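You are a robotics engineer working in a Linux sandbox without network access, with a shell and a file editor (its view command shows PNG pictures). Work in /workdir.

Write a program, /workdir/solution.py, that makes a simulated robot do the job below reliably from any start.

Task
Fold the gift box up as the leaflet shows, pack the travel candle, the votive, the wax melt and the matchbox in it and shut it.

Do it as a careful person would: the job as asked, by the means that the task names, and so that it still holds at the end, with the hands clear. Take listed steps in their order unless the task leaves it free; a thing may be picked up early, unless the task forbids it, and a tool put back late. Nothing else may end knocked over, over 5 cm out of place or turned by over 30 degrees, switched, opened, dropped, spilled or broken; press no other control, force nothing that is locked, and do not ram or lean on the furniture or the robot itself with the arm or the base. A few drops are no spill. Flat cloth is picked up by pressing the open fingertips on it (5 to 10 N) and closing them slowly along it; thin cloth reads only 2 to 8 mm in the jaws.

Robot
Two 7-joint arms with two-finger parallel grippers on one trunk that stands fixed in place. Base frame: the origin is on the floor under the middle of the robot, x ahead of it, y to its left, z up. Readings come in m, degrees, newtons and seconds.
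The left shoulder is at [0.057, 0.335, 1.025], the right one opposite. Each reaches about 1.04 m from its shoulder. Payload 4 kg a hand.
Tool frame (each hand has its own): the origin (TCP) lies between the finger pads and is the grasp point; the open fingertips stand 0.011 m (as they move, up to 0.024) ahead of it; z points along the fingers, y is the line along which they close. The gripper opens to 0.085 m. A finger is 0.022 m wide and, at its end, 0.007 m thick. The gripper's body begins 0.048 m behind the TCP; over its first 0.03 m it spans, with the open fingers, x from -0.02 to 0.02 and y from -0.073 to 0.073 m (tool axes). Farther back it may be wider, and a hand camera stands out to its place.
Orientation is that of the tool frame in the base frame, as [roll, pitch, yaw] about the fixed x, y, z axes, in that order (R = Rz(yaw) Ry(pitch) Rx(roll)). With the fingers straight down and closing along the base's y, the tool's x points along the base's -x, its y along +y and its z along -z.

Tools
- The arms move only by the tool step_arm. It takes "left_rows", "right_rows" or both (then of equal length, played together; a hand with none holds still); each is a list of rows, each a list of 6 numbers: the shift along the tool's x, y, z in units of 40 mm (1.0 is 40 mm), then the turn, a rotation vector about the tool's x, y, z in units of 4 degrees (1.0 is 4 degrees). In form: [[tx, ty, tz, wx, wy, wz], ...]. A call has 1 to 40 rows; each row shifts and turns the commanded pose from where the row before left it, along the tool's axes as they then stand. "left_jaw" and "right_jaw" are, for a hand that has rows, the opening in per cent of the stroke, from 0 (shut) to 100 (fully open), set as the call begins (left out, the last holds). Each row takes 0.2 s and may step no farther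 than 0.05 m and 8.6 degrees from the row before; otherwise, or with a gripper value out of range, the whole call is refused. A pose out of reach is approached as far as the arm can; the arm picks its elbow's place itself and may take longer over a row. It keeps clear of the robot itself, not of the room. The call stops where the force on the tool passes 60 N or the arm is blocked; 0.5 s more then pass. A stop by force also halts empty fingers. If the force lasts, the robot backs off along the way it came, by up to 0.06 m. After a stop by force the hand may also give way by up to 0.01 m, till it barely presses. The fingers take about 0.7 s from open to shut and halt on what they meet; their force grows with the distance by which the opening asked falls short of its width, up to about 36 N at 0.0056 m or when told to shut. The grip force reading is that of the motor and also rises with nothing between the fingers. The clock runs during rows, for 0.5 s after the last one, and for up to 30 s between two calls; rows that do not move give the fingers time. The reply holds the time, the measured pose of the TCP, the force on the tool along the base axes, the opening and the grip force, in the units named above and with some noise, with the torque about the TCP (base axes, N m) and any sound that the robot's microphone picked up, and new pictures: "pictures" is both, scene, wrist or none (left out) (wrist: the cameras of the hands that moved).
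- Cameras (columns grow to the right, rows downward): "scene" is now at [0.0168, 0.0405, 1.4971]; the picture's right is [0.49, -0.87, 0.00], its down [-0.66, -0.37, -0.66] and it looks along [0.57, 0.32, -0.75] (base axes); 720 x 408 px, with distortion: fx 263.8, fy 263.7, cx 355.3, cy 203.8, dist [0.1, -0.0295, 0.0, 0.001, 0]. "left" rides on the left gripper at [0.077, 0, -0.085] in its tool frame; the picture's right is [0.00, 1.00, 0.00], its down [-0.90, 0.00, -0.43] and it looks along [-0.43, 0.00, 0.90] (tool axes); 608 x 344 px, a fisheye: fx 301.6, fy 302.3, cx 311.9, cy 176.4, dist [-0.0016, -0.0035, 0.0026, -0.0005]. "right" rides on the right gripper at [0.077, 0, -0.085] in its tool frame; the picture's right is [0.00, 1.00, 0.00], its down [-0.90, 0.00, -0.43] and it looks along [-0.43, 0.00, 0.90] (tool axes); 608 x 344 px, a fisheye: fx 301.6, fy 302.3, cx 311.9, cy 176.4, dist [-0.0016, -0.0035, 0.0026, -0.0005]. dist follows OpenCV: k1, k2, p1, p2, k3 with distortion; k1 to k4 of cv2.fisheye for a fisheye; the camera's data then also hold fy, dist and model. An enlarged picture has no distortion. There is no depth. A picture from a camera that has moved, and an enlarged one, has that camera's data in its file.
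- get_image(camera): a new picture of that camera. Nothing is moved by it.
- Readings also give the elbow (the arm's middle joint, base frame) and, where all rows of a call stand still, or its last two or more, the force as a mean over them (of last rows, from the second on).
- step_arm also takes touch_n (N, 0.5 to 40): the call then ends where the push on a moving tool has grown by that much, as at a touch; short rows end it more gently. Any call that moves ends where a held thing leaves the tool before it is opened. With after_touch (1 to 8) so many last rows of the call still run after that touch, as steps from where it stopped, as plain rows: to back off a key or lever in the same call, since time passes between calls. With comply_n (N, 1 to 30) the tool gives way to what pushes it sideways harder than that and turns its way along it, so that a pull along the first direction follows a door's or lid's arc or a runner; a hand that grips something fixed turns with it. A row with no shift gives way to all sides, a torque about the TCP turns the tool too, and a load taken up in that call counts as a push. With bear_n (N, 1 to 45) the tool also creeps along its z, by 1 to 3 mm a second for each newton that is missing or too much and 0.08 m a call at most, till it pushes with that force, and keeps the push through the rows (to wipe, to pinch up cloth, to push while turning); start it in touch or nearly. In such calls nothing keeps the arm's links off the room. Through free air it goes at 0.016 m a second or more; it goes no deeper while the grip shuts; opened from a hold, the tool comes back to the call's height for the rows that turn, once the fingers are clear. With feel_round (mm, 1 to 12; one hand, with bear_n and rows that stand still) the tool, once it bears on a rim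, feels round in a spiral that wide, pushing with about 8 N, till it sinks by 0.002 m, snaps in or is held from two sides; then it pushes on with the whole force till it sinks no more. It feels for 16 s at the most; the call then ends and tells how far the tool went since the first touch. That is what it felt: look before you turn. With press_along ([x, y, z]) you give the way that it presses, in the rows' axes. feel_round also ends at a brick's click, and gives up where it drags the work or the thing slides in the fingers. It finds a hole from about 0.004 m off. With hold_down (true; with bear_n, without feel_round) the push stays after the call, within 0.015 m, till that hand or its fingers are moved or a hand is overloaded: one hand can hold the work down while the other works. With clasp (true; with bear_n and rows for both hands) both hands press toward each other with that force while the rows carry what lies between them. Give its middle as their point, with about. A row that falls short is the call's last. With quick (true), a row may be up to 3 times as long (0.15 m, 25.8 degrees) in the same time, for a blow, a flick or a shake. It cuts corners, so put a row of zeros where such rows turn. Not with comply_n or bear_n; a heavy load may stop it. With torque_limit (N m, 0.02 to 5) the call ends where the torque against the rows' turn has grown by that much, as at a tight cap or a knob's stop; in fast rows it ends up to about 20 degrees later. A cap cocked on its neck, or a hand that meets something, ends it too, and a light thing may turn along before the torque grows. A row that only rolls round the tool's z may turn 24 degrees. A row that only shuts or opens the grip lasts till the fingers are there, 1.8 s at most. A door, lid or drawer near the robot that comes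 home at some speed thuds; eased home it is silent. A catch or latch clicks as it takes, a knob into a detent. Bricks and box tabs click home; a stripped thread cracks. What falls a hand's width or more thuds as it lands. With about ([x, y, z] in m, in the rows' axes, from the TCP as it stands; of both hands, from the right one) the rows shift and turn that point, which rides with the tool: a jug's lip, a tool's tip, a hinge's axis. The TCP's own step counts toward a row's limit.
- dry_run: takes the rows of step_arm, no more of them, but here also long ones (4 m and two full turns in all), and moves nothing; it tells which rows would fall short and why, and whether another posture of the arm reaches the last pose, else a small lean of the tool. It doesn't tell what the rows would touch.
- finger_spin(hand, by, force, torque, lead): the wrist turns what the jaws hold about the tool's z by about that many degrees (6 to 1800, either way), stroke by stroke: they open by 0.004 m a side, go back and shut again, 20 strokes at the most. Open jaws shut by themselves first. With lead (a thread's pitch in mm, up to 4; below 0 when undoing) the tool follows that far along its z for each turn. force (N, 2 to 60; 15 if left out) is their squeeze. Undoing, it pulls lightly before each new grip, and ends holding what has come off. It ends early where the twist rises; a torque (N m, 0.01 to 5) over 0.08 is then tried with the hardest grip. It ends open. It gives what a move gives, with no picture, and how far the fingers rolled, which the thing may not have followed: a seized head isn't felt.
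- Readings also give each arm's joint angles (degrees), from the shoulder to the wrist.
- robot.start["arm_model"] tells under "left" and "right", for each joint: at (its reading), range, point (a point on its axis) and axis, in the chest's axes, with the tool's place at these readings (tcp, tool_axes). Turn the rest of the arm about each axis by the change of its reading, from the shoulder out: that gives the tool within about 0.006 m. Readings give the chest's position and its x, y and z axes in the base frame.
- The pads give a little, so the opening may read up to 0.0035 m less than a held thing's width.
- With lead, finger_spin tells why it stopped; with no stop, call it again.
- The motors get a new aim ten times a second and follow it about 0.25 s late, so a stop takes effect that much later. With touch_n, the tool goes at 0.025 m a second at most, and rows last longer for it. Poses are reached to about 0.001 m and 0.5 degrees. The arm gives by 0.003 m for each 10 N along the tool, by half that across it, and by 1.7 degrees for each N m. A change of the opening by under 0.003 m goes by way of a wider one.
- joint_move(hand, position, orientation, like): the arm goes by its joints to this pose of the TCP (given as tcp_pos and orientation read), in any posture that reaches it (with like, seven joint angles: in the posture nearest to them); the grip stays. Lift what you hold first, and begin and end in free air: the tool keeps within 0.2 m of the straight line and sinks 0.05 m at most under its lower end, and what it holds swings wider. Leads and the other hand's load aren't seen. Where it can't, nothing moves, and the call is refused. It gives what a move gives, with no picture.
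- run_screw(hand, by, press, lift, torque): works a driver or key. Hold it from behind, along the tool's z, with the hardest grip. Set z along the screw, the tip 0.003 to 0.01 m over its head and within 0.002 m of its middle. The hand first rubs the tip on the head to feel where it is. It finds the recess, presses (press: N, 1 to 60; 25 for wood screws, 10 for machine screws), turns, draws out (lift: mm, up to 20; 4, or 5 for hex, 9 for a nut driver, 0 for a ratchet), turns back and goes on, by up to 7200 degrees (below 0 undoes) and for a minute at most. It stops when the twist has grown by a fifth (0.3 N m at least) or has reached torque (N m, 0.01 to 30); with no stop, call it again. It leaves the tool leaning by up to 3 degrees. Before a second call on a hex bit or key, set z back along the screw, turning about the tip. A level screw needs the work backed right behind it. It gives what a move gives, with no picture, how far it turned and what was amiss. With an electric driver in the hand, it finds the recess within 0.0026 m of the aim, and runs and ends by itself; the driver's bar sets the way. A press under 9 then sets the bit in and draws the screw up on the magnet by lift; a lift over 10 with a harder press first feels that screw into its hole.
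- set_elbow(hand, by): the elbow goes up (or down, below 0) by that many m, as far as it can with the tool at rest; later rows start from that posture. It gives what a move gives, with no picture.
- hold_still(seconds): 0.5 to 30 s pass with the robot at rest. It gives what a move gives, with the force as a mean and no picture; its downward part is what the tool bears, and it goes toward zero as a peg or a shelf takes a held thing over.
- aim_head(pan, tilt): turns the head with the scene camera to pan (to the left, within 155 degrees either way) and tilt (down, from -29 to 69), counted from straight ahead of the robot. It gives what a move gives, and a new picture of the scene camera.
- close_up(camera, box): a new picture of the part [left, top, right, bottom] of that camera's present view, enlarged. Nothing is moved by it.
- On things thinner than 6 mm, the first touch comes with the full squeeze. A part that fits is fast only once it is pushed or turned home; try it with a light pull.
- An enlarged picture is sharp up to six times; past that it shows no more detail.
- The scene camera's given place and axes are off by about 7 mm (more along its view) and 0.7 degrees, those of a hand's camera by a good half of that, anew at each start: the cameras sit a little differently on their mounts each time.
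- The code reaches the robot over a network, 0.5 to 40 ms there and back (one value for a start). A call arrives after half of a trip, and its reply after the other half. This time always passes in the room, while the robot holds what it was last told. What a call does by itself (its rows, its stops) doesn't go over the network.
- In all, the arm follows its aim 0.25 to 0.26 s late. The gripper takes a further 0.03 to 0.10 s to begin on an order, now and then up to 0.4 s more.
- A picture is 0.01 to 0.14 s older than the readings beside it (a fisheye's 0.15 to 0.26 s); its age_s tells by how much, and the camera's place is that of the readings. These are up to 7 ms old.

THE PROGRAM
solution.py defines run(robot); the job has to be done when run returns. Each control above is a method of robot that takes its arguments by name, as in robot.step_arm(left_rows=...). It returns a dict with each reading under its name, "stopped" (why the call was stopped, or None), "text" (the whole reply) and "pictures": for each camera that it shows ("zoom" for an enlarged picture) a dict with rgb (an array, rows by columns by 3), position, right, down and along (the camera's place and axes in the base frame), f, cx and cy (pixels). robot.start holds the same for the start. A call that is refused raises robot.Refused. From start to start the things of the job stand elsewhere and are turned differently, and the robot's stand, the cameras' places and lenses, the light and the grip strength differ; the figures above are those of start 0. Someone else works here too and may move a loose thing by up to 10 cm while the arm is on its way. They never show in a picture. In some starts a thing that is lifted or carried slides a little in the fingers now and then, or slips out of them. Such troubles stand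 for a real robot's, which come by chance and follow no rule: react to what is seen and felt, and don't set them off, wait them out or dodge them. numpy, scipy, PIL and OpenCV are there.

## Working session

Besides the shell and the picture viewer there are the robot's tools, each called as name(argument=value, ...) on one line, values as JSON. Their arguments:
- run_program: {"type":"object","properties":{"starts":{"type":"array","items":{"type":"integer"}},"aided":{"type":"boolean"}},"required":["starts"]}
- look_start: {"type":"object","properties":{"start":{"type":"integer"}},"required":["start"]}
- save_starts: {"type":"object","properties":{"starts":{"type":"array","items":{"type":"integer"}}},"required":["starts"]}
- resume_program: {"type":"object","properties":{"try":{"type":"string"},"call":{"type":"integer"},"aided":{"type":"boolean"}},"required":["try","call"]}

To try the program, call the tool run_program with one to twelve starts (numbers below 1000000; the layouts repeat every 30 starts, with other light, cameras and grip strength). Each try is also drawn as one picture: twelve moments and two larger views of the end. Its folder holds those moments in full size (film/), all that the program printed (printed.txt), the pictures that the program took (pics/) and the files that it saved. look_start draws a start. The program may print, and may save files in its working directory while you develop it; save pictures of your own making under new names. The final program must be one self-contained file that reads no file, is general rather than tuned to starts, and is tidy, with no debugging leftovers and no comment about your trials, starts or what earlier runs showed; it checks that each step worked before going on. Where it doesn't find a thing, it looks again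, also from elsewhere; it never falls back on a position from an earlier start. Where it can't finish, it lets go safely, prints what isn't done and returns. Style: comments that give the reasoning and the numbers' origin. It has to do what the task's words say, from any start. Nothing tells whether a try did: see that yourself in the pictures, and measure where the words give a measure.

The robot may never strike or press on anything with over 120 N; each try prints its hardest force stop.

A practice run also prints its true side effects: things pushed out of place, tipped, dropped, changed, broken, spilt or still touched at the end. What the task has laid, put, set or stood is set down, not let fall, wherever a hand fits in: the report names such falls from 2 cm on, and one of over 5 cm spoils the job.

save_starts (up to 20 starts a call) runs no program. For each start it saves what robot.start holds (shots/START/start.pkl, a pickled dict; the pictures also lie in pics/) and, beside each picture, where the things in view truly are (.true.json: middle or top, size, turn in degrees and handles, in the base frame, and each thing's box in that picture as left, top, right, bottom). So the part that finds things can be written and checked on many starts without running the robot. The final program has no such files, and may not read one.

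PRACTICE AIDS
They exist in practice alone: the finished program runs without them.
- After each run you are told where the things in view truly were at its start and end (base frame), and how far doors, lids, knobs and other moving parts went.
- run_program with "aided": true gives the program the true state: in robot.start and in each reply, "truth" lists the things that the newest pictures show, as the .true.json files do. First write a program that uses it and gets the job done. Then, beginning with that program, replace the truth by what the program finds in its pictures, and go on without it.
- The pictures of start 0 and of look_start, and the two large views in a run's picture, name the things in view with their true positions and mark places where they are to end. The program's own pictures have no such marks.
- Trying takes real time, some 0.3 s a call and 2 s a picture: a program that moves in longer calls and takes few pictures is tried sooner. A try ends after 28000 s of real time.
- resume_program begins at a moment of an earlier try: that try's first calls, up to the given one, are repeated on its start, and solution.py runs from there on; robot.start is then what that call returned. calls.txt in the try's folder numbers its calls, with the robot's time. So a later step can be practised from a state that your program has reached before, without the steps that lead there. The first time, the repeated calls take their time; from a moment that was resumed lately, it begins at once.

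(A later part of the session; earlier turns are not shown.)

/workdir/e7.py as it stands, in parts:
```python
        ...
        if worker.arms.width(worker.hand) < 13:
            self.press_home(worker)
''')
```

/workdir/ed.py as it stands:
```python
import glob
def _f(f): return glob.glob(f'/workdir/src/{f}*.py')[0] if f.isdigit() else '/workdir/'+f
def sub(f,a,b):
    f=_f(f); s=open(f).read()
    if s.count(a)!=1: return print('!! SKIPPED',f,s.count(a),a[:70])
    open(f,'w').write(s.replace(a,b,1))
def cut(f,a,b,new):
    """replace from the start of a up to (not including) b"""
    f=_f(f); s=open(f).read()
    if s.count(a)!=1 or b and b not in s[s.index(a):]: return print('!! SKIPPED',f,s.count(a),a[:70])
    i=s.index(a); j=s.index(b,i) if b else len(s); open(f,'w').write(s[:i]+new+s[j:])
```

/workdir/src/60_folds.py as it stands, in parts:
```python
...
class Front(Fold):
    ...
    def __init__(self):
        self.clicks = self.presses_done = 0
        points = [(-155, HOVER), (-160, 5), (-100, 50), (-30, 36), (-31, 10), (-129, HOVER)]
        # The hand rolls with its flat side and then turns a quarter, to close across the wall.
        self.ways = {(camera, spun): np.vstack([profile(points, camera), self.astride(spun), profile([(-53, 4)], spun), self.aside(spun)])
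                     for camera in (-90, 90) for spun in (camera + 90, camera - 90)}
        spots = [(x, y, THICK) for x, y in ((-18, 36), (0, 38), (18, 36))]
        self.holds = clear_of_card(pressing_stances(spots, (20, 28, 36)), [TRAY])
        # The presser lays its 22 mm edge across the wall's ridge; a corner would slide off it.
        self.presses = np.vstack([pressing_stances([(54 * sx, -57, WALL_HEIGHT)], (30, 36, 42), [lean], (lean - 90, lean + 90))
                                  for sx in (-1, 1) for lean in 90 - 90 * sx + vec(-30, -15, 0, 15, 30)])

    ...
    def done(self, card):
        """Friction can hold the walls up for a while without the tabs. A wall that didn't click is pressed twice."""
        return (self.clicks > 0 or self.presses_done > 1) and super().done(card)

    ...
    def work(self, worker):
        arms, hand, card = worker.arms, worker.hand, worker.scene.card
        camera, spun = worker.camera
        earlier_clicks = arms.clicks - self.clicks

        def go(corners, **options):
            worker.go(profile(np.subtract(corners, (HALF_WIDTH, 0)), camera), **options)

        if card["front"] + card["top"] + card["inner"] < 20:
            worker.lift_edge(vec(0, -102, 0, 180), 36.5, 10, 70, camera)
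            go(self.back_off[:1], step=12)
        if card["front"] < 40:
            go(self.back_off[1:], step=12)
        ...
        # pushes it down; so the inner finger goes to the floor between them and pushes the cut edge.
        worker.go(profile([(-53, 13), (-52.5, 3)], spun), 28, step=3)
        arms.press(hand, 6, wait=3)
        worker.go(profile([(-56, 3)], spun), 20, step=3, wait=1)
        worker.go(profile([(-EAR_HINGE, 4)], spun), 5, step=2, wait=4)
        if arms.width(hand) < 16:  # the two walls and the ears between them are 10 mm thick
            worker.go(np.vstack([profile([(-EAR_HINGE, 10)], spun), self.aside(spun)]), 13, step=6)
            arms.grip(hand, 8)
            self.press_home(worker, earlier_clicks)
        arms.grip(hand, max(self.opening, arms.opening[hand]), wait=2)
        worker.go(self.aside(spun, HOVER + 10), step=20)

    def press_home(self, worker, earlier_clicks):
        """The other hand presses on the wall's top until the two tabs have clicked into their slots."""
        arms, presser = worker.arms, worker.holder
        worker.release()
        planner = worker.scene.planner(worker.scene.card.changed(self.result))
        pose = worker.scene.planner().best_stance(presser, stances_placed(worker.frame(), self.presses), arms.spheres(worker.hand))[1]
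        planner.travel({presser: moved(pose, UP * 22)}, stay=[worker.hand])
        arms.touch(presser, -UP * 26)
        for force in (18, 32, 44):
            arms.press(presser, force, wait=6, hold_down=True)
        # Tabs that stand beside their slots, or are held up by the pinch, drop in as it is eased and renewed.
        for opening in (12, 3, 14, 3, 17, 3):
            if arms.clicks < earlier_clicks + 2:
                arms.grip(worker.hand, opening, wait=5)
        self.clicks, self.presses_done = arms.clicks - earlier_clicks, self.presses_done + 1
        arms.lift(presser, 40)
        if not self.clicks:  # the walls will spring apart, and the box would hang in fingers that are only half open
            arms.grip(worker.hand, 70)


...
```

```bash
cd /workdir; python3 - <<'E'
from ed import *
sub('60','''        self.clicks = self.presses_done = 0
''','''        self.clicked, self.times_pressed = False, 0
''')
sub('60','''(self.clicks > 0 or self.presses_done > 1)''','''(self.clicked or self.times_pressed > 1)''')
sub('60','''        earlier_clicks = arms.clicks - self.clicks
''','')
sub('60','''self.press_home(worker, earlier_clicks)''','''self.press_home(worker)''')
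sub('60','''def press_home(self, worker, earlier_clicks):
        """The other hand presses on the wall's top until the two tabs have clicked into their slots."""''','''def press_home(self, worker):
        """The other hand presses on the wall's top until both tabs have clicked home. Nothing else in this job clicks."""''')
sub('60','''arms.clicks < earlier_clicks + 2:''','''arms.clicks < 2:''')
sub('60','''self.clicks, self.presses_done = arms.clicks - earlier_clicks, self.presses_done + 1''','''self.clicked, self.times_pressed = arms.clicks > 0, self.times_pressed + 1''')
sub('60','''if not self.clicks:  #''','''if not self.clicked:  #''')
E
grep -n "guess" src/*.py | head; grep -n "trial" src/*.py dev.py
```

```text
src/70_sight.py:5:USUAL_TABLE = 740.0  # only the first guess at its height; pictures and a touch correct it
src/40_vision.py:144:    trials = [card] + [card.changed({name: value}) for value in values]
src/40_vision.py:145:    return max(trials, key=lambda trial: agreement(trial, views) - reluctance * abs(trial[name] - card[name]))
src/40_vision.py:202:        trials = [Card(dict(zip("xyz", middle - toward(yaw + 90) * offset), z=table, yaw=yaw))
src/40_vision.py:204:        rough = max(trials, key=lambda card: agreement(card, [view]))
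src/70_sight.py:125:    def refound(self, views, trial=None):
src/70_sight.py:127:        trial = trial or self.card
src/70_sight.py:128:        card, share, _ = fitted(trial, views, dict(x=15, y=15, yaw=5))
src/70_sight.py:133:                trial = scanned(trial, views, name, trial[name] + np.arange(-reach, reach + 1, step) * scale, 0)
src/70_sight.py:134:        trial, trial_share, _ = fitted(trial, views, dict(x=15, y=15, yaw=8))
src/70_sight.py:135:        return trial if trial_share > share + 0.15 else card
src/70_sight.py:146:            trials = [self.refitted(self.refound(views, trial), views, fold) for trial in (self.card, card)]
src/70_sight.py:147:            card, share = max((card, share), *trials, key=lambda fit: fit[1])
src/80_handling.py:320:        for trial in range(40):
src/80_handling.py:321:            aside = np.r_[random.normal(0, 45, 2), 0] * (trial > 2)
src/80_handling.py:322:            shares = ((0, 1), (0, 0), (1, 1))[trial] if trial < 3 else np.sort(random.uniform(-0.2, 1.2, 2)).clip(0, 1)
```

```bash
cd /workdir; sed -i 's/\btrials\b/guesses/g; s/\btrial_share\b/guess_share/g; s/\btrial\b/guess/g' src/40_vision.py src/70_sight.py; sed -i 's/\btrial\b/number/g' src/80_handling.py; sed -n 316,326p src/80_handling.py; grep -n "number" src/80_handling.py; ./B final=1; python3 lint.py; python3 -c "import solution"; cp solution.py final_079.py
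```

```text
        ground, here = self.scene.ground, self.scene.card.frame()
        start, end = (placed(frame, PIVOT) for frame in (here, goal))
        turned = wrap(goal[3] - here[3])
        random = np.random.default_rng(0)
        for number in range(40):
            aside = np.r_[random.normal(0, 45, 2), 0] * (number > 2)
            shares = ((0, 1), (0, 0), (1, 1))[number] if number < 3 else np.sort(random.uniform(-0.2, 1.2, 2)).clip(0, 1)
            ends = [start + share * (end - start) + aside for share in shares]
            way = sampled([stance(start, 0), stance(ends[0], 0), stance(ends[1], turned), stance(end, turned)], 15, 5)
            yaws = here[3] + way[:, 5]
            frames = np.c_[way[:, :3] - turn_about(UP, yaws) @ PIVOT, yaws]
320:        for number in range(40):
321:            aside = np.r_[random.normal(0, 45, 2), 0] * (number > 2)
322:            shares = ((0, 1), (0, 0), (1, 1))[number] if number < 3 else np.sort(random.uniform(-0.2, 1.2, 2)).clip(0, 1)
```

run_program(starts=[152,155,156,157,158,160,161,164,165,168,173,178], aided=false)

```text
start 152: the program ran to its end; ended at 495 s after 317 calls; force stops 0; side effects: none; picture: runs/079_start152/film.png
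truly, at the start (base frame, m): gift box middle [0.598, -0.002, 0.741], turned -43.0 degrees; travel candle middle [0.401, 0.251, 0.753], turned -48.0 degrees; gift box inside top [0.599, -0.001, 0.743], turned -43.0 degrees; votive middle [0.68, -0.153, 0.754], turned -150.0 degrees; wax melt middle [0.523, 0.163, 0.749], turned 76.0 degrees; matchbox middle [0.749, -0.27, 0.748], turned -72.0 degrees; gift box left back ear middle [0.589, 0.117, 0.741], turned to 0.0 degrees (shut 90.0, open 0.0); gift box left side middle [0.533, 0.059, 0.741], turned to 0.0 degrees (shut 90.0, open 0.0); gift box left lid wing middle [0.65, 0.169, 0.741], turned to 0.0 degrees (shut 90.0, open 0.0); gift box inner wall middle [0.514, -0.092, 0.741], turned to 0.0 degrees (shut 90.0, open 0.0); gift box wall top middle [0.528, -0.077, 0.741], turned to 0.0 degrees (shut 90.0, open 0.0); gift box right front ear middle [0.607, -0.123, 0.741], turned to 0.0 degrees (shut 90.0, open 0.0); gift box front wall middle [0.542, -0.062, 0.741], turned to -0.0 degrees (shut 90.0, open 0.0); gift box left front ear middle [0.477, -0.001, 0.741], turned to 0.0 degrees (shut 90.0, open 0.0); gift box back wall middle [0.654, 0.057, 0.741], turned to -0.0 degrees (shut 90.0, open 0.0); gift box lid middle [0.707, 0.113, 0.741], turned to -0.0 degrees (shut 90.0, open 0.0)
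truly, at the end (base frame, m): gift box middle [0.514, 0.029, 0.741], turned 1.0 degrees; travel candle middle [0.378, 0.243, 0.753], turned -48.0 degrees; gift box inside top [0.514, 0.031, 0.743], turned 1.0 degrees; votive middle [0.679, -0.181, 0.754], turned -149.0 degrees; wax melt middle [0.365, 0.136, 0.749], turned 76.0 degrees; matchbox middle [0.749, -0.27, 0.748], turned -72.0 degrees; gift box inner wall middle [0.515, -0.049, 0.787], turned to 65.7 degrees (shut 90.0, open 0.0); gift box wall top middle [0.515, -0.059, 0.771], turned to 17.4 degrees (shut 90.0, open 0.0); gift box right front ear middle [0.567, -0.032, 0.761], turned to 88.4 degrees (shut 90.0, open 0.0); gift box left back ear middle [0.461, 0.089, 0.76], turned to 91.2 degrees (shut 90.0, open 0.0); gift box front wall middle [0.515, -0.047, 0.755], turned to 49.6 degrees (shut 90.0, open 0.0); gift box right back ear middle [0.567, 0.09, 0.761], turned to 91.2 degrees (shut 90.0, open 0.0); gift box left side middle [0.441, 0.028, 0.759], turned to 85.2 degrees (shut 90.0, open 0.0); gift box back wall middle [0.514, 0.111, 0.742], turned to 0.1 degrees (shut 90.0, open 0.0); gift box right side middle [0.588, 0.03, 0.759], turned to 83.5 degrees (shut 90.0, open 0.0); gift box left front ear middle [0.463, -0.033, 0.761], turned to 88.6 degrees (shut 90.0, open 0.0)
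truly, parts that move: gift box left back ear turns from 90 (shut) to 0 (open) degrees: 0 at the start, -78.9 to 172 on the way, 91.2 at the end; gift box left side turns from 90 (shut) to 0 (open) degrees: 0 at the start, 0 to 161.5 on the way, 85.2 at the end; gift box left lid wing turns from 90 (shut) to 0 (open) degrees: 0 at the start, 0 to 0 on the way, 0 at the end; gift box inner wall turns from 90 (shut) to 0 (open) degrees: 0 at the start, 0 to 127.6 on the way, 65.7 at the end; gift box wall top turns from 90 (shut) to 0 (open) degrees: 0 at the start, 0 to 62.4 on the way, 17.4 at the end; gift box right front ear turns from 90 (shut) to 0 (open) degrees: 0 at the start, -76.1 to 172 on the way, 88.4 at the end; gift box front wall turns from 90 (shut) to 0 (open) degrees: -0 at the start, -0 to 90.9 on the way, 49.6 at the end; gift box left front ear turns from 90 (shut) to 0 (open) degrees: 0 at the start, -78.8 to 172 on the way, 88.6 at the end
Stopped: the card did not stay folded. Not done: fold the front wall over and lock it; raise the back wall; lay the lid back; fold up the flap; fold up the right wing; fold up the left wing; stand the lid up again; pack the travel candle; pack the votive; pack the wax melt; pack the matchbox; shut the lid.

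start 155: the program ran to its end; ended at 776 s after 478 calls; force stops 0; side effects: none; picture: runs/079_start155/film.png
truly, at the start (base frame, m): gift box middle [0.408, -0.076, 0.741], turned -73.0 degrees; travel candle middle [0.453, 0.295, 0.753], turned 2.0 degrees; gift box inside top [0.41, -0.076, 0.743], turned -73.0 degrees; votive middle [0.492, -0.234, 0.754], turned -32.0 degrees; wax melt middle [0.642, 0.261, 0.749], turned 156.0 degrees; matchbox middle [0.377, -0.283, 0.748], turned -15.0 degrees; gift box right side middle [0.434, -0.162, 0.741], turned to 0.0 degrees (shut 90.0, open 0.0); gift box right back ear middle [0.511, -0.138, 0.741], turned to 0.0 degrees (shut 90.0, open 0.0); gift box left lid wing middle [0.539, 0.046, 0.741], turned to 0.0 degrees (shut 90.0, open 0.0); gift box right front ear middle [0.355, -0.185, 0.741], turned to 0.0 degrees (shut 90.0, open 0.0); gift box left back ear middle [0.46, 0.032, 0.741], turned to 0.0 degrees (shut 90.0, open 0.0); heart note shelf middle [0.478, -0.443, 0.748], turned 0.0 degrees; gift box right lid wing middle [0.585, -0.106, 0.741], turned to 0.0 degrees (shut 90.0, open 0.0); gift box back wall middle [0.486, -0.053, 0.741], turned to -0.0 degrees (shut 90.0, open 0.0); gift box left side middle [0.382, 0.009, 0.741], turned to 0.0 degrees (shut 90.0, open 0.0); gift box front wall middle [0.33, -0.1, 0.741], turned to -0.0 degrees (shut 90.0, open 0.0)
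truly, at the end (base frame, m): gift box middle [0.45, -0.057, 0.741], turned -16.0 degrees; gift box inside top [0.45, -0.055, 0.743], turned -16.0 degrees; gift box wall top middle [0.434, -0.116, 0.777], turned to 90.4 degrees (shut 90.0, open 0.0); gift box lid middle [0.452, -0.051, 0.775], turned to 93.5 degrees (shut 90.0, open 0.0); gift box right front ear middle [0.482, -0.129, 0.759], turned to 89.4 degrees (shut 90.0, open 0.0); gift box lid flap middle [0.436, -0.108, 0.761], turned to 85.8 degrees (shut 90.0, open 0.0); gift box front wall middle [0.433, -0.119, 0.759], turned to 89.1 degrees (shut 90.0, open 0.0); gift box inner wall middle [0.435, -0.112, 0.759], turned to 88.4 degrees (shut 90.0, open 0.0); gift box right lid wing middle [0.515, -0.07, 0.763], turned to 91.9 degrees (shut 90.0, open 0.0); gift box left lid wing middle [0.387, -0.035, 0.763], turned to 91.6 degrees (shut 90.0, open 0.0); gift box right side middle [0.519, -0.076, 0.759], turned to 89.0 degrees (shut 90.0, open 0.0); gift box left side middle [0.381, -0.038, 0.759], turned to 89.0 degrees (shut 90.0, open 0.0); gift box back wall middle [0.467, 0.006, 0.759], turned to 87.6 degrees (shut 90.0, open 0.0); gift box right back ear middle [0.516, -0.012, 0.759], turned to 91.1 degrees (shut 90.0, open 0.0); heart note shelf middle [0.478, -0.443, 0.748], turned 0.0 degrees; leaflet middle [0.81, 0.046, 0.873], turned -94.0 degrees
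truly, parts that move: gift box right side turns from 90 (shut) to 0 (open) degrees: 0 at the start, 0 to 161.8 on the way, 89 at the end; gift box right back ear turns from 90 (shut) to 0 (open) degrees: 0 at the start, -78.9 to 172 on the way, 91.1 at the end; gift box left lid wing turns from 90 (shut) to 0 (open) degrees: 0 at the start, 0 to 172 on the way, 91.6 at the end; gift box right front ear turns from 90 (shut) to 0 (open) degrees: 0 at the start, -78.9 to 172 on the way, 89.4 at the end; gift box left back ear turns from 90 (shut) to 0 (open) degrees: 0 at the start, -78.9 to 172 on the way, 90.6 at the end; gift box right lid wing turns from 90 (shut) to 0 (open) degrees: 0 at the start, 0 to 172 on the way, 91.9 at the end; gift box back wall turns from 90 (shut) to 0 (open) degrees: -0 at the start, -0 to 90.9 on the way, 87.6 at the end; gift box left side turns from 90 (shut) to 0 (open) degrees: 0 at the start, 0 to 161.8 on the way, 89 at the end

start 156: the program ran to its end; ended at 879 s after 544 calls; force stops 0; side effects: none; picture: runs/079_start156/film.png
truly, at the start (base frame, m): gift box middle [0.545, 0.231, 0.741], turned 154.0 degrees; travel candle middle [0.359, 0.25, 0.753], turned 127.0 degrees; gift box inside top [0.544, 0.229, 0.743], turned 154.0 degrees; votive middle [0.624, -0.061, 0.754], turned -67.0 degrees; wax melt middle [0.39, 0.173, 0.749], turned 44.0 degrees; matchbox middle [0.815, -0.077, 0.748], turned -156.0 degrees; gift box lid flap middle [0.443, 0.024, 0.741], turned to 0.0 degrees (shut 90.0, open 0.0); gift box left lid wing middle [0.545, 0.051, 0.741], turned to 0.0 degrees (shut 90.0, open 0.0); gift box right side middle [0.465, 0.27, 0.741], turned to 0.0 degrees (shut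 90.0, open 0.0); gift box right front ear middle [0.502, 0.343, 0.741], turned to 0.0 degrees (shut 90.0, open 0.0); gift box lid middle [0.475, 0.089, 0.741], turned to -0.0 degrees (shut 90.0, open 0.0); gift box right back ear middle [0.43, 0.197, 0.741], turned to 0.0 degrees (shut 90.0, open 0.0); gift box front wall middle [0.581, 0.304, 0.741], turned to -0.0 degrees (shut 90.0, open 0.0); gift box wall top middle [0.591, 0.323, 0.741], turned to 0.0 degrees (shut 90.0, open 0.0); gift box left back ear middle [0.589, 0.119, 0.741], turned to 0.0 degrees (shut 90.0, open 0.0); gift box back wall middle [0.509, 0.157, 0.741], turned to -0.0 degrees (shut 90.0, open 0.0)
truly, at the end (base frame, m): gift box middle [0.518, 0.201, 0.741], turned -164.0 degrees; gift box inside top [0.519, 0.199, 0.743], turned -164.0 degrees; gift box wall top middle [0.502, 0.26, 0.776], turned to 91.3 degrees (shut 90.0, open 0.0); gift box lid middle [0.52, 0.194, 0.775], turned to 94.4 degrees (shut 90.0, open 0.0); gift box lid flap middle [0.504, 0.252, 0.761], turned to 84.6 degrees (shut 90.0, open 0.0); gift box front wall middle [0.501, 0.263, 0.759], turned to 89.1 degrees (shut 90.0, open 0.0); gift box inner wall middle [0.503, 0.256, 0.759], turned to 87.5 degrees (shut 90.0, open 0.0); gift box left front ear middle [0.55, 0.273, 0.759], turned to 89.4 degrees (shut 90.0, open 0.0); gift box left lid wing middle [0.584, 0.214, 0.763], turned to 92.2 degrees (shut 90.0, open 0.0); gift box right lid wing middle [0.455, 0.178, 0.763], turned to 92.1 degrees (shut 90.0, open 0.0); gift box left side middle [0.587, 0.22, 0.759], turned to 89.1 degrees (shut 90.0, open 0.0); gift box right side middle [0.449, 0.182, 0.759], turned to 89.1 degrees (shut 90.0, open 0.0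); gift box back wall middle [0.536, 0.138, 0.759], turned to 86.5 degrees (shut 90.0, open 0.0); gift box left back ear middle [0.584, 0.157, 0.759], turned to 92.5 degrees (shut 90.0, open 0.0); leaflet middle [0.816, 0.386, 0.873], turned -50.0 degrees
truly, parts that move: gift box lid flap turns from 90 (shut) to 0 (open) degrees: 0 at the start, 0 to 117.5 on the way, 84.6 at the end; gift box left lid wing turns from 90 (shut) to 0 (open) degrees: 0 at the start, 0 to 172 on the way, 92.2 at the end; gift box right side turns from 90 (shut) to 0 (open) degrees: 0 at the start, 0 to 161.8 on the way, 89.1 at the end; gift box right front ear turns from 90 (shut) to 0 (open) degrees: 0 at the start, -78.9 to 172 on the way, 89.4 at the end; gift box lid turns from 90 (shut) to 0 (open) degrees: -0 at the start, -0.4 to 94.4 on the way, 94.4 at the end; gift box right back ear turns from 90 (shut) to 0 (open) degrees: 0 at the start, -78.9 to 172 on the way, 93.1 at the end; gift box front wall turns from 90 (shut) to 0 (open) degrees: -0 at the start, -0 to 91 on the way, 89.1 at the end; gift box wall top turns from 90 (shut) to 0 (open) degrees: 0 at the start, 0 to 98.2 on the way, 91.3 at the end

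start 157: the program ran to its end; ended at 832 s after 510 calls; force stops 0; side effects: none; picture: runs/079_start157/film.png
truly, at the start (base frame, m): gift box middle [0.468, -0.328, 0.741], turned -123.0 degrees; travel candle middle [0.459, -0.05, 0.753], turned 59.0 degrees; gift box inside top [0.469, -0.329, 0.743], turned -123.0 degrees; votive middle [0.45, -0.491, 0.754], turned 63.0 degrees; wax melt middle [0.524, -0.175, 0.749], turned 116.0 degrees; matchbox middle [0.505, -0.639, 0.748], turned -107.0 degrees; gift box right side middle [0.419, -0.403, 0.741], turned to 0.0 degrees (shut 90.0, open 0.0); gift box right back ear middle [0.487, -0.447, 0.741], turned to 0.0 degrees (shut 90.0, open 0.0); gift box right front ear middle [0.351, -0.358, 0.741], turned to 0.0 degrees (shut 90.0, open 0.0); gift box right lid wing middle [0.558, -0.483, 0.741], turned to 0.0 degrees (shut 90.0, open 0.0); gift box back wall middle [0.536, -0.373, 0.741], turned to -0.0 degrees (shut 90.0, open 0.0); gift box front wall middle [0.399, -0.284, 0.741], turned to -0.0 degrees (shut 90.0, open 0.0); gift box wall top middle [0.382, -0.272, 0.741], turned to 0.0 degrees (shut 90.0, open 0.0); gift box inner wall middle [0.365, -0.261, 0.741], turned to 0.0 degrees (shut 90.0, open 0.0); gift box lid middle [0.6, -0.415, 0.741], turned to -0.0 degrees (shut 90.0, open 0.0); gift box left front ear middle [0.448, -0.209, 0.741], turned to 0.0 degrees (shut 90.0, open 0.0)
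truly, at the end (base frame, m): gift box middle [0.422, -0.119, 0.741], turned -179.0 degrees; gift box inside top [0.422, -0.121, 0.743], turned -179.0 degrees; gift box wall top middle [0.421, -0.058, 0.777], turned to 88.4 degrees (shut 90.0, open 0.0); gift box lid middle [0.422, -0.125, 0.776], turned to 91.9 degrees (shut 90.0, open 0.0); gift box lid flap middle [0.421, -0.066, 0.762], turned to 87.7 degrees (shut 90.0, open 0.0); gift box left front ear middle [0.471, -0.057, 0.759], turned to 89.4 degrees (shut 90.0, open 0.0); gift box front wall middle [0.42, -0.055, 0.759], turned to 89.1 degrees (shut 90.0, open 0.0); gift box inner wall middle [0.421, -0.062, 0.759], turned to 90.4 degrees (shut 90.0, open 0.0); gift box left lid wing middle [0.488, -0.121, 0.763], turned to 91.4 degrees (shut 90.0, open 0.0); gift box right lid wing middle [0.355, -0.124, 0.763], turned to 91.4 degrees (shut 90.0, open 0.0); gift box left side middle [0.493, -0.118, 0.759], turned to 88.8 degrees (shut 90.0, open 0.0); gift box right side middle [0.35, -0.12, 0.759], turned to 88.7 degrees (shut 90.0, open 0.0); gift box back wall middle [0.423, -0.184, 0.759], turned to 88.7 degrees (shut 90.0, open 0.0); gift box left back ear middle [0.474, -0.178, 0.759], turned to 92.2 degrees (shut 90.0, open 0.0); leaflet middle [0.803, -0.345, 0.873], turned -87.0 degrees
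truly, parts that move: gift box right side turns from 90 (shut) to 0 (open) degrees: 0 at the start, 0 to 162 on the way, 88.7 at the end; gift box right back ear turns from 90 (shut) to 0 (open) degrees: 0 at the start, -78.8 to 172.1 on the way, 90.2 at the end; gift box right front ear turns from 90 (shut) to 0 (open) degrees: 0 at the start, -78.8 to 172 on the way, 89.4 at the end; gift box right lid wing turns from 90 (shut) to 0 (open) degrees: 0 at the start, 0 to 172 on the way, 91.4 at the end; gift box back wall turns from 90 (shut) to 0 (open) degrees: -0 at the start, -0.2 to 90.9 on the way, 88.7 at the end; gift box front wall turns from 90 (shut) to 0 (open) degrees: -0 at the start, -0.3 to 90.7 on the way, 89.1 at the end; gift box wall top turns from 90 (shut) to 0 (open) degrees: 0 at the start, 0 to 91 on the way, 88.4 at the end; gift box inner wall turns from 90 (shut) to 0 (open) degrees: 0 at the start, 0 to 120.4 on the way, 90.4 at the end

start 158: the program ran to its end; ended at 482 s after 301 calls; force stops 0; side effects: none; picture: runs/079_start158/film.png
truly, at the start (base frame, m): gift box middle [0.602, 0.063, 0.741], turned -62.0 degrees; travel candle middle [0.369, 0.142, 0.753], turned 65.0 degrees; gift box inside top [0.603, 0.064, 0.743], turned -62.0 degrees; votive middle [0.942, -0.032, 0.754], turned 175.0 degrees; wax melt middle [0.515, 0.331, 0.749], turned 13.0 degrees; matchbox middle [0.754, -0.129, 0.748], turned -66.0 degrees; gift box right front ear middle [0.571, -0.054, 0.741], turned to 0.0 degrees (shut 90.0, open 0.0); gift box inner wall middle [0.493, 0.005, 0.741], turned to 0.0 degrees (shut 90.0, open 0.0); gift box wall top middle [0.511, 0.015, 0.741], turned to 0.0 degrees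 (shut 90.0, open 0.0); gift box front wall middle [0.529, 0.025, 0.741], turned to -0.0 degrees (shut 90.0, open 0.0); gift box right side middle [0.643, -0.016, 0.741], turned to 0.0 degrees (shut 90.0, open 0.0); gift box left front ear middle [0.487, 0.103, 0.741], turned to 0.0 degrees (shut 90.0, open 0.0); gift box left side middle [0.56, 0.142, 0.741], turned to 0.0 degrees (shut 90.0, open 0.0); gift box right back ear middle [0.715, 0.022, 0.741], turned to 0.0 degrees (shut 90.0, open 0.0); gift box left back ear middle [0.631, 0.179, 0.741], turned to 0.0 degrees (shut 90.0, open 0.0); gift box back wall middle [0.674, 0.101, 0.741], turned to -0.0 degrees (shut 90.0, open 0.0)
truly, at the end (base frame, m): gift box middle [0.505, 0.135, 0.741], turned -151.0 degrees; travel candle middle [0.322, 0.171, 0.753], turned 65.0 degrees; gift box inside top [0.506, 0.134, 0.743], turned -151.0 degrees; wax melt middle [0.562, 0.352, 0.749], turned 14.0 degrees; matchbox middle [0.754, -0.129, 0.748], turned -66.0 degrees; gift box inner wall middle [0.467, 0.204, 0.787], turned to 65.0 degrees (shut 90.0, open 0.0); gift box wall top middle [0.462, 0.212, 0.771], turned to 16.0 degrees (shut 90.0, open 0.0); gift box left front ear middle [0.52, 0.214, 0.761], turned to 89.3 degrees (shut 90.0, open 0.0); gift box right back ear middle [0.488, 0.057, 0.761], turned to 91.0 degrees (shut 90.0, open 0.0); gift box front wall middle [0.468, 0.201, 0.755], turned to 49.1 degrees (shut 90.0, open 0.0); gift box left back ear middle [0.581, 0.109, 0.76], turned to 91.1 degrees (shut 90.0, open 0.0); gift box right side middle [0.441, 0.099, 0.759], turned to 83.8 degrees (shut 90.0, open 0.0); gift box left side middle [0.569, 0.171, 0.759], turned to 85.0 degrees (shut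 90.0, open 0.0); gift box back wall middle [0.545, 0.064, 0.742], turned to 0.0 degrees (shut 90.0, open 0.0); gift box right front ear middle [0.43, 0.163, 0.761], turned to 89.3 degrees (shut 90.0, open 0.0); gift box lid middle [0.583, -0.003, 0.742], turned to -0.0 degrees (shut 90.0, open 0.0)
truly, parts that move: gift box right front ear turns from 90 (shut) to 0 (open) degrees: 0 at the start, -78.7 to 172 on the way, 89.3 at the end; gift box inner wall turns from 90 (shut) to 0 (open) degrees: 0 at the start, 0 to 126.8 on the way, 65 at the end; gift box wall top turns from 90 (shut) to 0 (open) degrees: 0 at the start, 0 to 58.2 on the way, 16 at the end; gift box front wall turns from 90 (shut) to 0 (open) degrees: -0 at the start, -0 to 88.7 on the way, 49.1 at the end; gift box right side turns from 90 (shut) to 0 (open) degrees: 0 at the start, 0 to 161.1 on the way, 83.8 at the end; gift box left front ear turns from 90 (shut) to 0 (open) degrees: 0 at the start, -78.9 to 172 on the way, 89.3 at the end; gift box left side turns from 90 (shut) to 0 (open) degrees: 0 at the start, 0 to 161.5 on the way, 85 at the end; gift box right back ear turns from 90 (shut) to 0 (open) degrees: 0 at the start, -78.7 to 172 on the way, 91 at the end
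Stopped: the card did not stay folded. Not done: fold the front wall over and lock it; raise the back wall; lay the lid back; fold up the flap; fold up the right wing; fold up the left wing; stand the lid up again; pack the travel candle; pack the votive; pack the wax melt; pack the matchbox; shut the lid.

start 160: the program ran to its end; ended at 913 s after 558 calls; force stops 0; side effects: none; picture: runs/079_start160/film.png
truly, at the start (base frame, m): gift box middle [0.659, -0.017, 0.741], turned -8.0 degrees; travel candle middle [0.471, 0.237, 0.753], turned 42.0 degrees; gift box inside top [0.659, -0.016, 0.743], turned -8.0 degrees; votive middle [0.889, -0.081, 0.754], turned 114.0 degrees; wax melt middle [0.493, 0.082, 0.749], turned -157.0 degrees; matchbox middle [0.942, 0.008, 0.748], turned -63.0 degrees; gift box left front ear middle [0.559, -0.086, 0.741], turned to 0.0 degrees (shut 90.0, open 0.0); gift box left lid wing middle [0.602, 0.153, 0.741], turned to 0.0 degrees (shut 90.0, open 0.0); gift box left side middle [0.571, -0.005, 0.741], turned to 0.0 degrees (shut 90.0, open 0.0); gift box inner wall middle [0.642, -0.14, 0.741], turned to 0.0 degrees (shut 90.0, open 0.0); gift box wall top middle [0.645, -0.119, 0.741], turned to 0.0 degrees (shut 90.0, open 0.0); gift box front wall middle [0.647, -0.098, 0.741], turned to -0.0 degrees (shut 90.0, open 0.0); gift box left back ear middle [0.582, 0.075, 0.741], turned to 0.0 degrees (shut 90.0, open 0.0); gift box lid flap middle [0.691, 0.211, 0.741], turned to 0.0 degrees (shut 90.0, open 0.0); gift box lid middle [0.681, 0.139, 0.741], turned to -0.0 degrees (shut 90.0, open 0.0); gift box back wall middle [0.67, 0.064, 0.741], turned to -0.0 degrees (shut 90.0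, open 0.0)
truly, at the end (base frame, m): gift box middle [0.522, 0.201, 0.741], turned -164.0 degrees; gift box inside top [0.522, 0.2, 0.743], turned -164.0 degrees; gift box lid middle [0.523, 0.196, 0.776], turned to 91.0 degrees (shut 90.0, open 0.0); gift box wall top middle [0.505, 0.26, 0.777], turned to 87.7 degrees (shut 90.0, open 0.0); gift box left front ear middle [0.554, 0.274, 0.759], turned to 89.4 degrees (shut 90.0, open 0.0); gift box lid flap middle [0.507, 0.253, 0.762], turned to 88.9 degrees (shut 90.0, open 0.0); gift box front wall middle [0.504, 0.263, 0.759], turned to 89.1 degrees (shut 90.0, open 0.0); gift box inner wall middle [0.506, 0.256, 0.76], turned to 91.2 degrees (shut 90.0, open 0.0); gift box left lid wing middle [0.587, 0.217, 0.763], turned to 91.5 degrees (shut 90.0, open 0.0); gift box right lid wing middle [0.459, 0.18, 0.763], turned to 92.2 degrees (shut 90.0, open 0.0); gift box left side middle [0.591, 0.221, 0.759], turned to 88.7 degrees (shut 90.0, open 0.0); gift box right side middle [0.453, 0.182, 0.759], turned to 88.7 degrees (shut 90.0, open 0.0); gift box back wall middle [0.539, 0.139, 0.759], turned to 89.5 degrees (shut 90.0, open 0.0); gift box left back ear middle [0.588, 0.157, 0.759], turned to 89.4 degrees (shut 90.0, open 0.0); leaflet middle [0.974, 0.257, 0.873], turned -49.0 degrees
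truly, parts that move: gift box left front ear turns from 90 (shut) to 0 (open) degrees: 0 at the start, -78.9 to 172 on the way, 89.4 at the end; gift box left lid wing turns from 90 (shut) to 0 (open) degrees: 0 at the start, 0 to 172 on the way, 91.5 at the end; gift box left side turns from 90 (shut) to 0 (open) degrees: 0 at the start, 0 to 161.6 on the way, 88.7 at the end; gift box inner wall turns from 90 (shut) to 0 (open) degrees: 0 at the start, 0 to 120.6 on the way, 91.2 at the end; gift box wall top turns from 90 (shut) to 0 (open) degrees: 0 at the start, 0 to 90.1 on the way, 87.7 at the end; gift box front wall turns from 90 (shut) to 0 (open) degrees: -0 at the start, -0.2 to 90.7 on the way, 89.1 at the end; gift box left back ear turns from 90 (shut) to 0 (open) degrees: 0 at the start, -78.9 to 172 on the way, 89.4 at the end; gift box lid flap turns from 90 (shut) to 0 (open) degrees: 0 at the start, 0 to 118.9 on the way, 88.9 at the end

start 161: the program ran to its end; ended at 753 s after 481 calls; force stops 0; side effects: none; picture: runs/079_start161/film.png
truly, at the start (base frame, m): gift box middle [0.418, -0.035, 0.741], turned -117.0 degrees; travel candle middle [0.533, 0.304, 0.753], turned 35.0 degrees; gift box inside top [0.419, -0.036, 0.743], turned -117.0 degrees; votive middle [0.565, -0.352, 0.754], turned -117.0 degrees; wax melt middle [0.525, 0.109, 0.749], turned -104.0 degrees; matchbox middle [0.354, -0.227, 0.748], turned 78.0 degrees; gift box left front ear middle [0.386, 0.081, 0.741], turned to 0.0 degrees (shut 90.0, open 0.0); gift box left side middle [0.459, 0.044, 0.741], turned to 0.0 degrees (shut 90.0, open 0.0); gift box left back ear middle [0.53, 0.006, 0.741], turned to 0.0 degrees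 (shut 90.0, open 0.0); gift box right back ear middle [0.449, -0.151, 0.741], turned to 0.0 degrees (shut 90.0, open 0.0); gift box front wall middle [0.345, 0.002, 0.741], turned to -0.0 degrees (shut 90.0, open 0.0); gift box wall top middle [0.327, 0.012, 0.741], turned to 0.0 degrees (shut 90.0, open 0.0); gift box right side middle [0.377, -0.115, 0.741], turned to 0.0 degrees (shut 90.0, open 0.0); gift box inner wall middle [0.308, 0.021, 0.741], turned to 0.0 degrees (shut 90.0, open 0.0); gift box right lid wing middle [0.524, -0.18, 0.741], turned to 0.0 degrees (shut 90.0, open 0.0); gift box back wall middle [0.49, -0.073, 0.741], turned to -0.0 degrees (shut 90.0, open 0.0)
truly, at the end (base frame, m): gift box middle [0.447, 0.059, 0.741], turned -164.0 degrees; gift box inside top [0.448, 0.057, 0.743], turned -164.0 degrees; gift box wall top middle [0.43, 0.117, 0.777], turned to 85.9 degrees (shut 90.0, open 0.0); gift box lid middle [0.449, 0.054, 0.776], turned to 91.2 degrees (shut 90.0, open 0.0); gift box lid flap middle [0.432, 0.11, 0.761], turned to 88.9 degrees (shut 90.0, open 0.0); gift box left front ear middle [0.479, 0.131, 0.759], turned to 89.4 degrees (shut 90.0, open 0.0); gift box front wall middle [0.429, 0.12, 0.759], turned to 89.1 degrees (shut 90.0, open 0.0); gift box inner wall middle [0.431, 0.114, 0.76], turned to 92.9 degrees (shut 90.0, open 0.0); gift box right lid wing middle [0.384, 0.037, 0.763], turned to 91.2 degrees (shut 90.0, open 0.0); gift box left lid wing middle [0.512, 0.074, 0.763], turned to 92.5 degrees (shut 90.0, open 0.0); gift box right side middle [0.378, 0.039, 0.759], turned to 88.7 degrees (shut 90.0, open 0.0); gift box left side middle [0.516, 0.078, 0.759], turned to 88.7 degrees (shut 90.0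, open 0.0); gift box back wall middle [0.465, -0.003, 0.759], turned to 89.8 degrees (shut 90.0, open 0.0); gift box left back ear middle [0.514, 0.014, 0.759], turned to 89.4 degrees (shut 90.0, open 0.0); leaflet middle [0.794, -0.01, 0.873], turned -86.0 degrees
truly, parts that move: gift box left front ear turns from 90 (shut) to 0 (open) degrees: 0 at the start, -78.9 to 172.1 on the way, 89.4 at the end; gift box left side turns from 90 (shut) to 0 (open) degrees: 0 at the start, 0 to 161.8 on the way, 88.7 at the end; gift box left back ear turns from 90 (shut) to 0 (open) degrees: 0 at the start, -78.8 to 172 on the way, 89.4 at the end; gift box right back ear turns from 90 (shut) to 0 (open) degrees: 0 at the start, -78.9 to 172.1 on the way, 89.6 at the end; gift box front wall turns from 90 (shut) to 0 (open) degrees: -0 at the start, -0.2 to 90.4 on the way, 89.1 at the end; gift box wall top turns from 90 (shut) to 0 (open) degrees: 0 at the start, 0 to 97.1 on the way, 85.9 at the end; gift box right side turns from 90 (shut) to 0 (open) degrees: 0 at the start, 0 to 161.9 on the way, 88.7 at the end; gift box inner wall turns from 90 (shut) to 0 (open) degrees: 0 at the start, 0 to 109 on the way, 92.9 at the end

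start 164: the program ran to its end; ended at 835 s after 523 calls; force stops 0; side effects: none; picture: runs/079_start164/film.png
truly, at the start (base frame, m): gift box middle [0.588, -0.02, 0.741], turned -30.0 degrees; travel candle middle [0.457, 0.084, 0.753], turned 18.0 degrees; gift box inside top [0.589, -0.018, 0.743], turned -30.0 degrees; votive middle [0.724, -0.155, 0.754], turned 119.0 degrees; wax melt middle [0.505, 0.18, 0.749], turned -128.0 degrees; matchbox middle [0.874, -0.099, 0.748], turned -166.0 degrees; gift box left lid wing middle [0.599, 0.159, 0.741], turned to 0.0 degrees (shut 90.0, open 0.0); gift box left back ear middle [0.551, 0.094, 0.741], turned to 0.0 degrees (shut 90.0, open 0.0); gift box inner wall middle [0.527, -0.127, 0.741], turned to 0.0 degrees (shut 90.0, open 0.0); gift box wall top middle [0.537, -0.109, 0.741], turned to 0.0 degrees (shut 90.0, open 0.0); gift box front wall middle [0.548, -0.091, 0.741], turned to -0.0 degrees (shut 90.0, open 0.0); gift box left side middle [0.511, 0.024, 0.741], turned to 0.0 degrees (shut 90.0, open 0.0); gift box right front ear middle [0.625, -0.135, 0.741], turned to 0.0 degrees (shut 90.0, open 0.0); gift box lid middle [0.667, 0.118, 0.741], turned to -0.0 degrees (shut 90.0, open 0.0); gift box back wall middle [0.629, 0.051, 0.741], turned to -0.0 degrees (shut 90.0, open 0.0); gift box left front ear middle [0.471, -0.047, 0.741], turned to 0.0 degrees (shut 90.0, open 0.0)
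truly, at the end (base frame, m): gift box middle [0.521, 0.015, 0.741], turned -1.0 degrees; gift box inside top [0.521, 0.017, 0.743], turned -1.0 degrees; gift box wall top middle [0.52, -0.046, 0.777], turned to 90.7 degrees (shut 90.0, open 0.0); gift box lid middle [0.521, 0.021, 0.775], turned to 93.3 degrees (shut 90.0, open 0.0); gift box right front ear middle [0.571, -0.047, 0.759], turned to 89.4 degrees (shut 90.0, open 0.0); gift box front wall middle [0.52, -0.049, 0.759], turned to 89.1 degrees (shut 90.0, open 0.0); gift box lid flap middle [0.52, -0.038, 0.76], turned to 86.3 degrees (shut 90.0, open 0.0); gift box inner wall middle [0.52, -0.042, 0.759], turned to 88.1 degrees (shut 90.0, open 0.0); gift box left lid wing middle [0.455, 0.02, 0.762], turned to 92.5 degrees (shut 90.0, open 0.0); gift box right lid wing middle [0.587, 0.018, 0.762], turned to 92.3 degrees (shut 90.0, open 0.0); gift box left side middle [0.449, 0.016, 0.759], turned to 89.0 degrees (shut 90.0, open 0.0); gift box right side middle [0.593, 0.014, 0.759], turned to 89.0 degrees (shut 90.0, open 0.0); gift box back wall middle [0.522, 0.08, 0.759], turned to 88.2 degrees (shut 90.0, open 0.0); gift box right back ear middle [0.573, 0.075, 0.759], turned to 89.3 degrees (shut 90.0, open 0.0); leaflet middle [0.911, 0.208, 0.873], turned -47.0 degrees
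truly, parts that move: gift box left lid wing turns from 90 (shut) to 0 (open) degrees: 0 at the start, 0 to 172 on the way, 92.5 at the end; gift box left back ear turns from 90 (shut) to 0 (open) degrees: 0 at the start, -78.9 to 172 on the way, 90.9 at the end; gift box inner wall turns from 90 (shut) to 0 (open) degrees: 0 at the start, 0 to 108.5 on the way, 88.1 at the end; gift box wall top turns from 90 (shut) to 0 (open) degrees: 0 at the start, 0 to 97.2 on the way, 90.7 at the end; gift box front wall turns from 90 (shut) to 0 (open) degrees: -0 at the start, -0 to 90.2 on the way, 89.1 at the end; gift box left side turns from 90 (shut) to 0 (open) degrees: 0 at the start, 0 to 161.5 on the way, 89 at the end; gift box right front ear turns from 90 (shut) to 0 (open) degrees: 0 at the start, -78.9 to 172 on the way, 89.4 at the end; gift box lid turns from 90 (shut) to 0 (open) degrees: -0 at the start, -0 to 93.3 on the way, 93.3 at the end

start 165: the program ran to its end; ended at 887 s after 549 calls; force stops 0; side effects: none; picture: runs/079_start165/film.png
truly, at the start (base frame, m): gift box middle [0.452, -0.317, 0.741], turned 89.0 degrees; travel candle middle [0.42, -0.503, 0.753], turned 100.0 degrees; gift box inside top [0.45, -0.317, 0.743], turned 89.0 degrees; votive middle [0.583, -0.587, 0.754], turned -131.0 degrees; wax melt middle [0.412, -0.145, 0.749], turned -58.0 degrees; matchbox middle [0.339, -0.566, 0.748], turned 13.0 degrees; gift box right back ear middle [0.373, -0.227, 0.741], turned to 0.0 degrees (shut 90.0, open 0.0); gift box right side middle [0.454, -0.228, 0.741], turned to 0.0 degrees (shut 90.0, open 0.0); gift box right lid wing middle [0.293, -0.234, 0.741], turned to 0.0 degrees (shut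 90.0, open 0.0); heart note shelf middle [0.478, -0.793, 0.748], turned 0.0 degrees; gift box left front ear middle [0.532, -0.408, 0.741], turned to 0.0 degrees (shut 90.0, open 0.0); gift box left side middle [0.45, -0.407, 0.741], turned to 0.0 degrees (shut 90.0, open 0.0); gift box right front ear middle [0.536, -0.231, 0.741], turned to 0.0 degrees (shut 90.0, open 0.0); gift box left back ear middle [0.369, -0.404, 0.741], turned to 0.0 degrees (shut 90.0, open 0.0); gift box back wall middle [0.37, -0.315, 0.741], turned to -0.0 degrees (shut 90.0, open 0.0); gift box lid middle [0.294, -0.314, 0.741], turned to -0.0 degrees (shut 90.0, open 0.0)
truly, at the end (base frame, m): gift box middle [0.471, -0.07, 0.741], turned -165.0 degrees; gift box inside top [0.471, -0.072, 0.743], turned -165.0 degrees; gift box lid middle [0.473, -0.077, 0.776], turned to 94.8 degrees (shut 90.0, open 0.0); gift box wall top middle [0.455, -0.011, 0.777], turned to 90.5 degrees (shut 90.0, open 0.0); gift box left front ear middle [0.503, 0.002, 0.759], turned to 89.4 degrees (shut 90.0, open 0.0); gift box lid flap middle [0.457, -0.019, 0.762], turned to 84.1 degrees (shut 90.0, open 0.0); gift box front wall middle [0.454, -0.008, 0.759], turned to 89.1 degrees (shut 90.0, open 0.0); gift box inner wall middle [0.456, -0.015, 0.759], turned to 88.3 degrees (shut 90.0, open 0.0); gift box left lid wing middle [0.536, -0.057, 0.763], turned to 92.3 degrees (shut 90.0, open 0.0); gift box right lid wing middle [0.408, -0.093, 0.763], turned to 91.8 degrees (shut 90.0, open 0.0); gift box left side middle [0.54, -0.051, 0.759], turned to 89.1 degrees (shut 90.0, open 0.0); gift box right front ear middle [0.406, -0.025, 0.759], turned to 89.4 degrees (shut 90.0, open 0.0); gift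 box right side middle [0.402, -0.089, 0.759], turned to 89.1 degrees (shut 90.0, open 0.0); gift box back wall middle [0.488, -0.133, 0.759], turned to 86.0 degrees (shut 90.0, open 0.0); gift box left back ear middle [0.537, -0.115, 0.759], turned to 90.8 degrees (shut 90.0, open 0.0)
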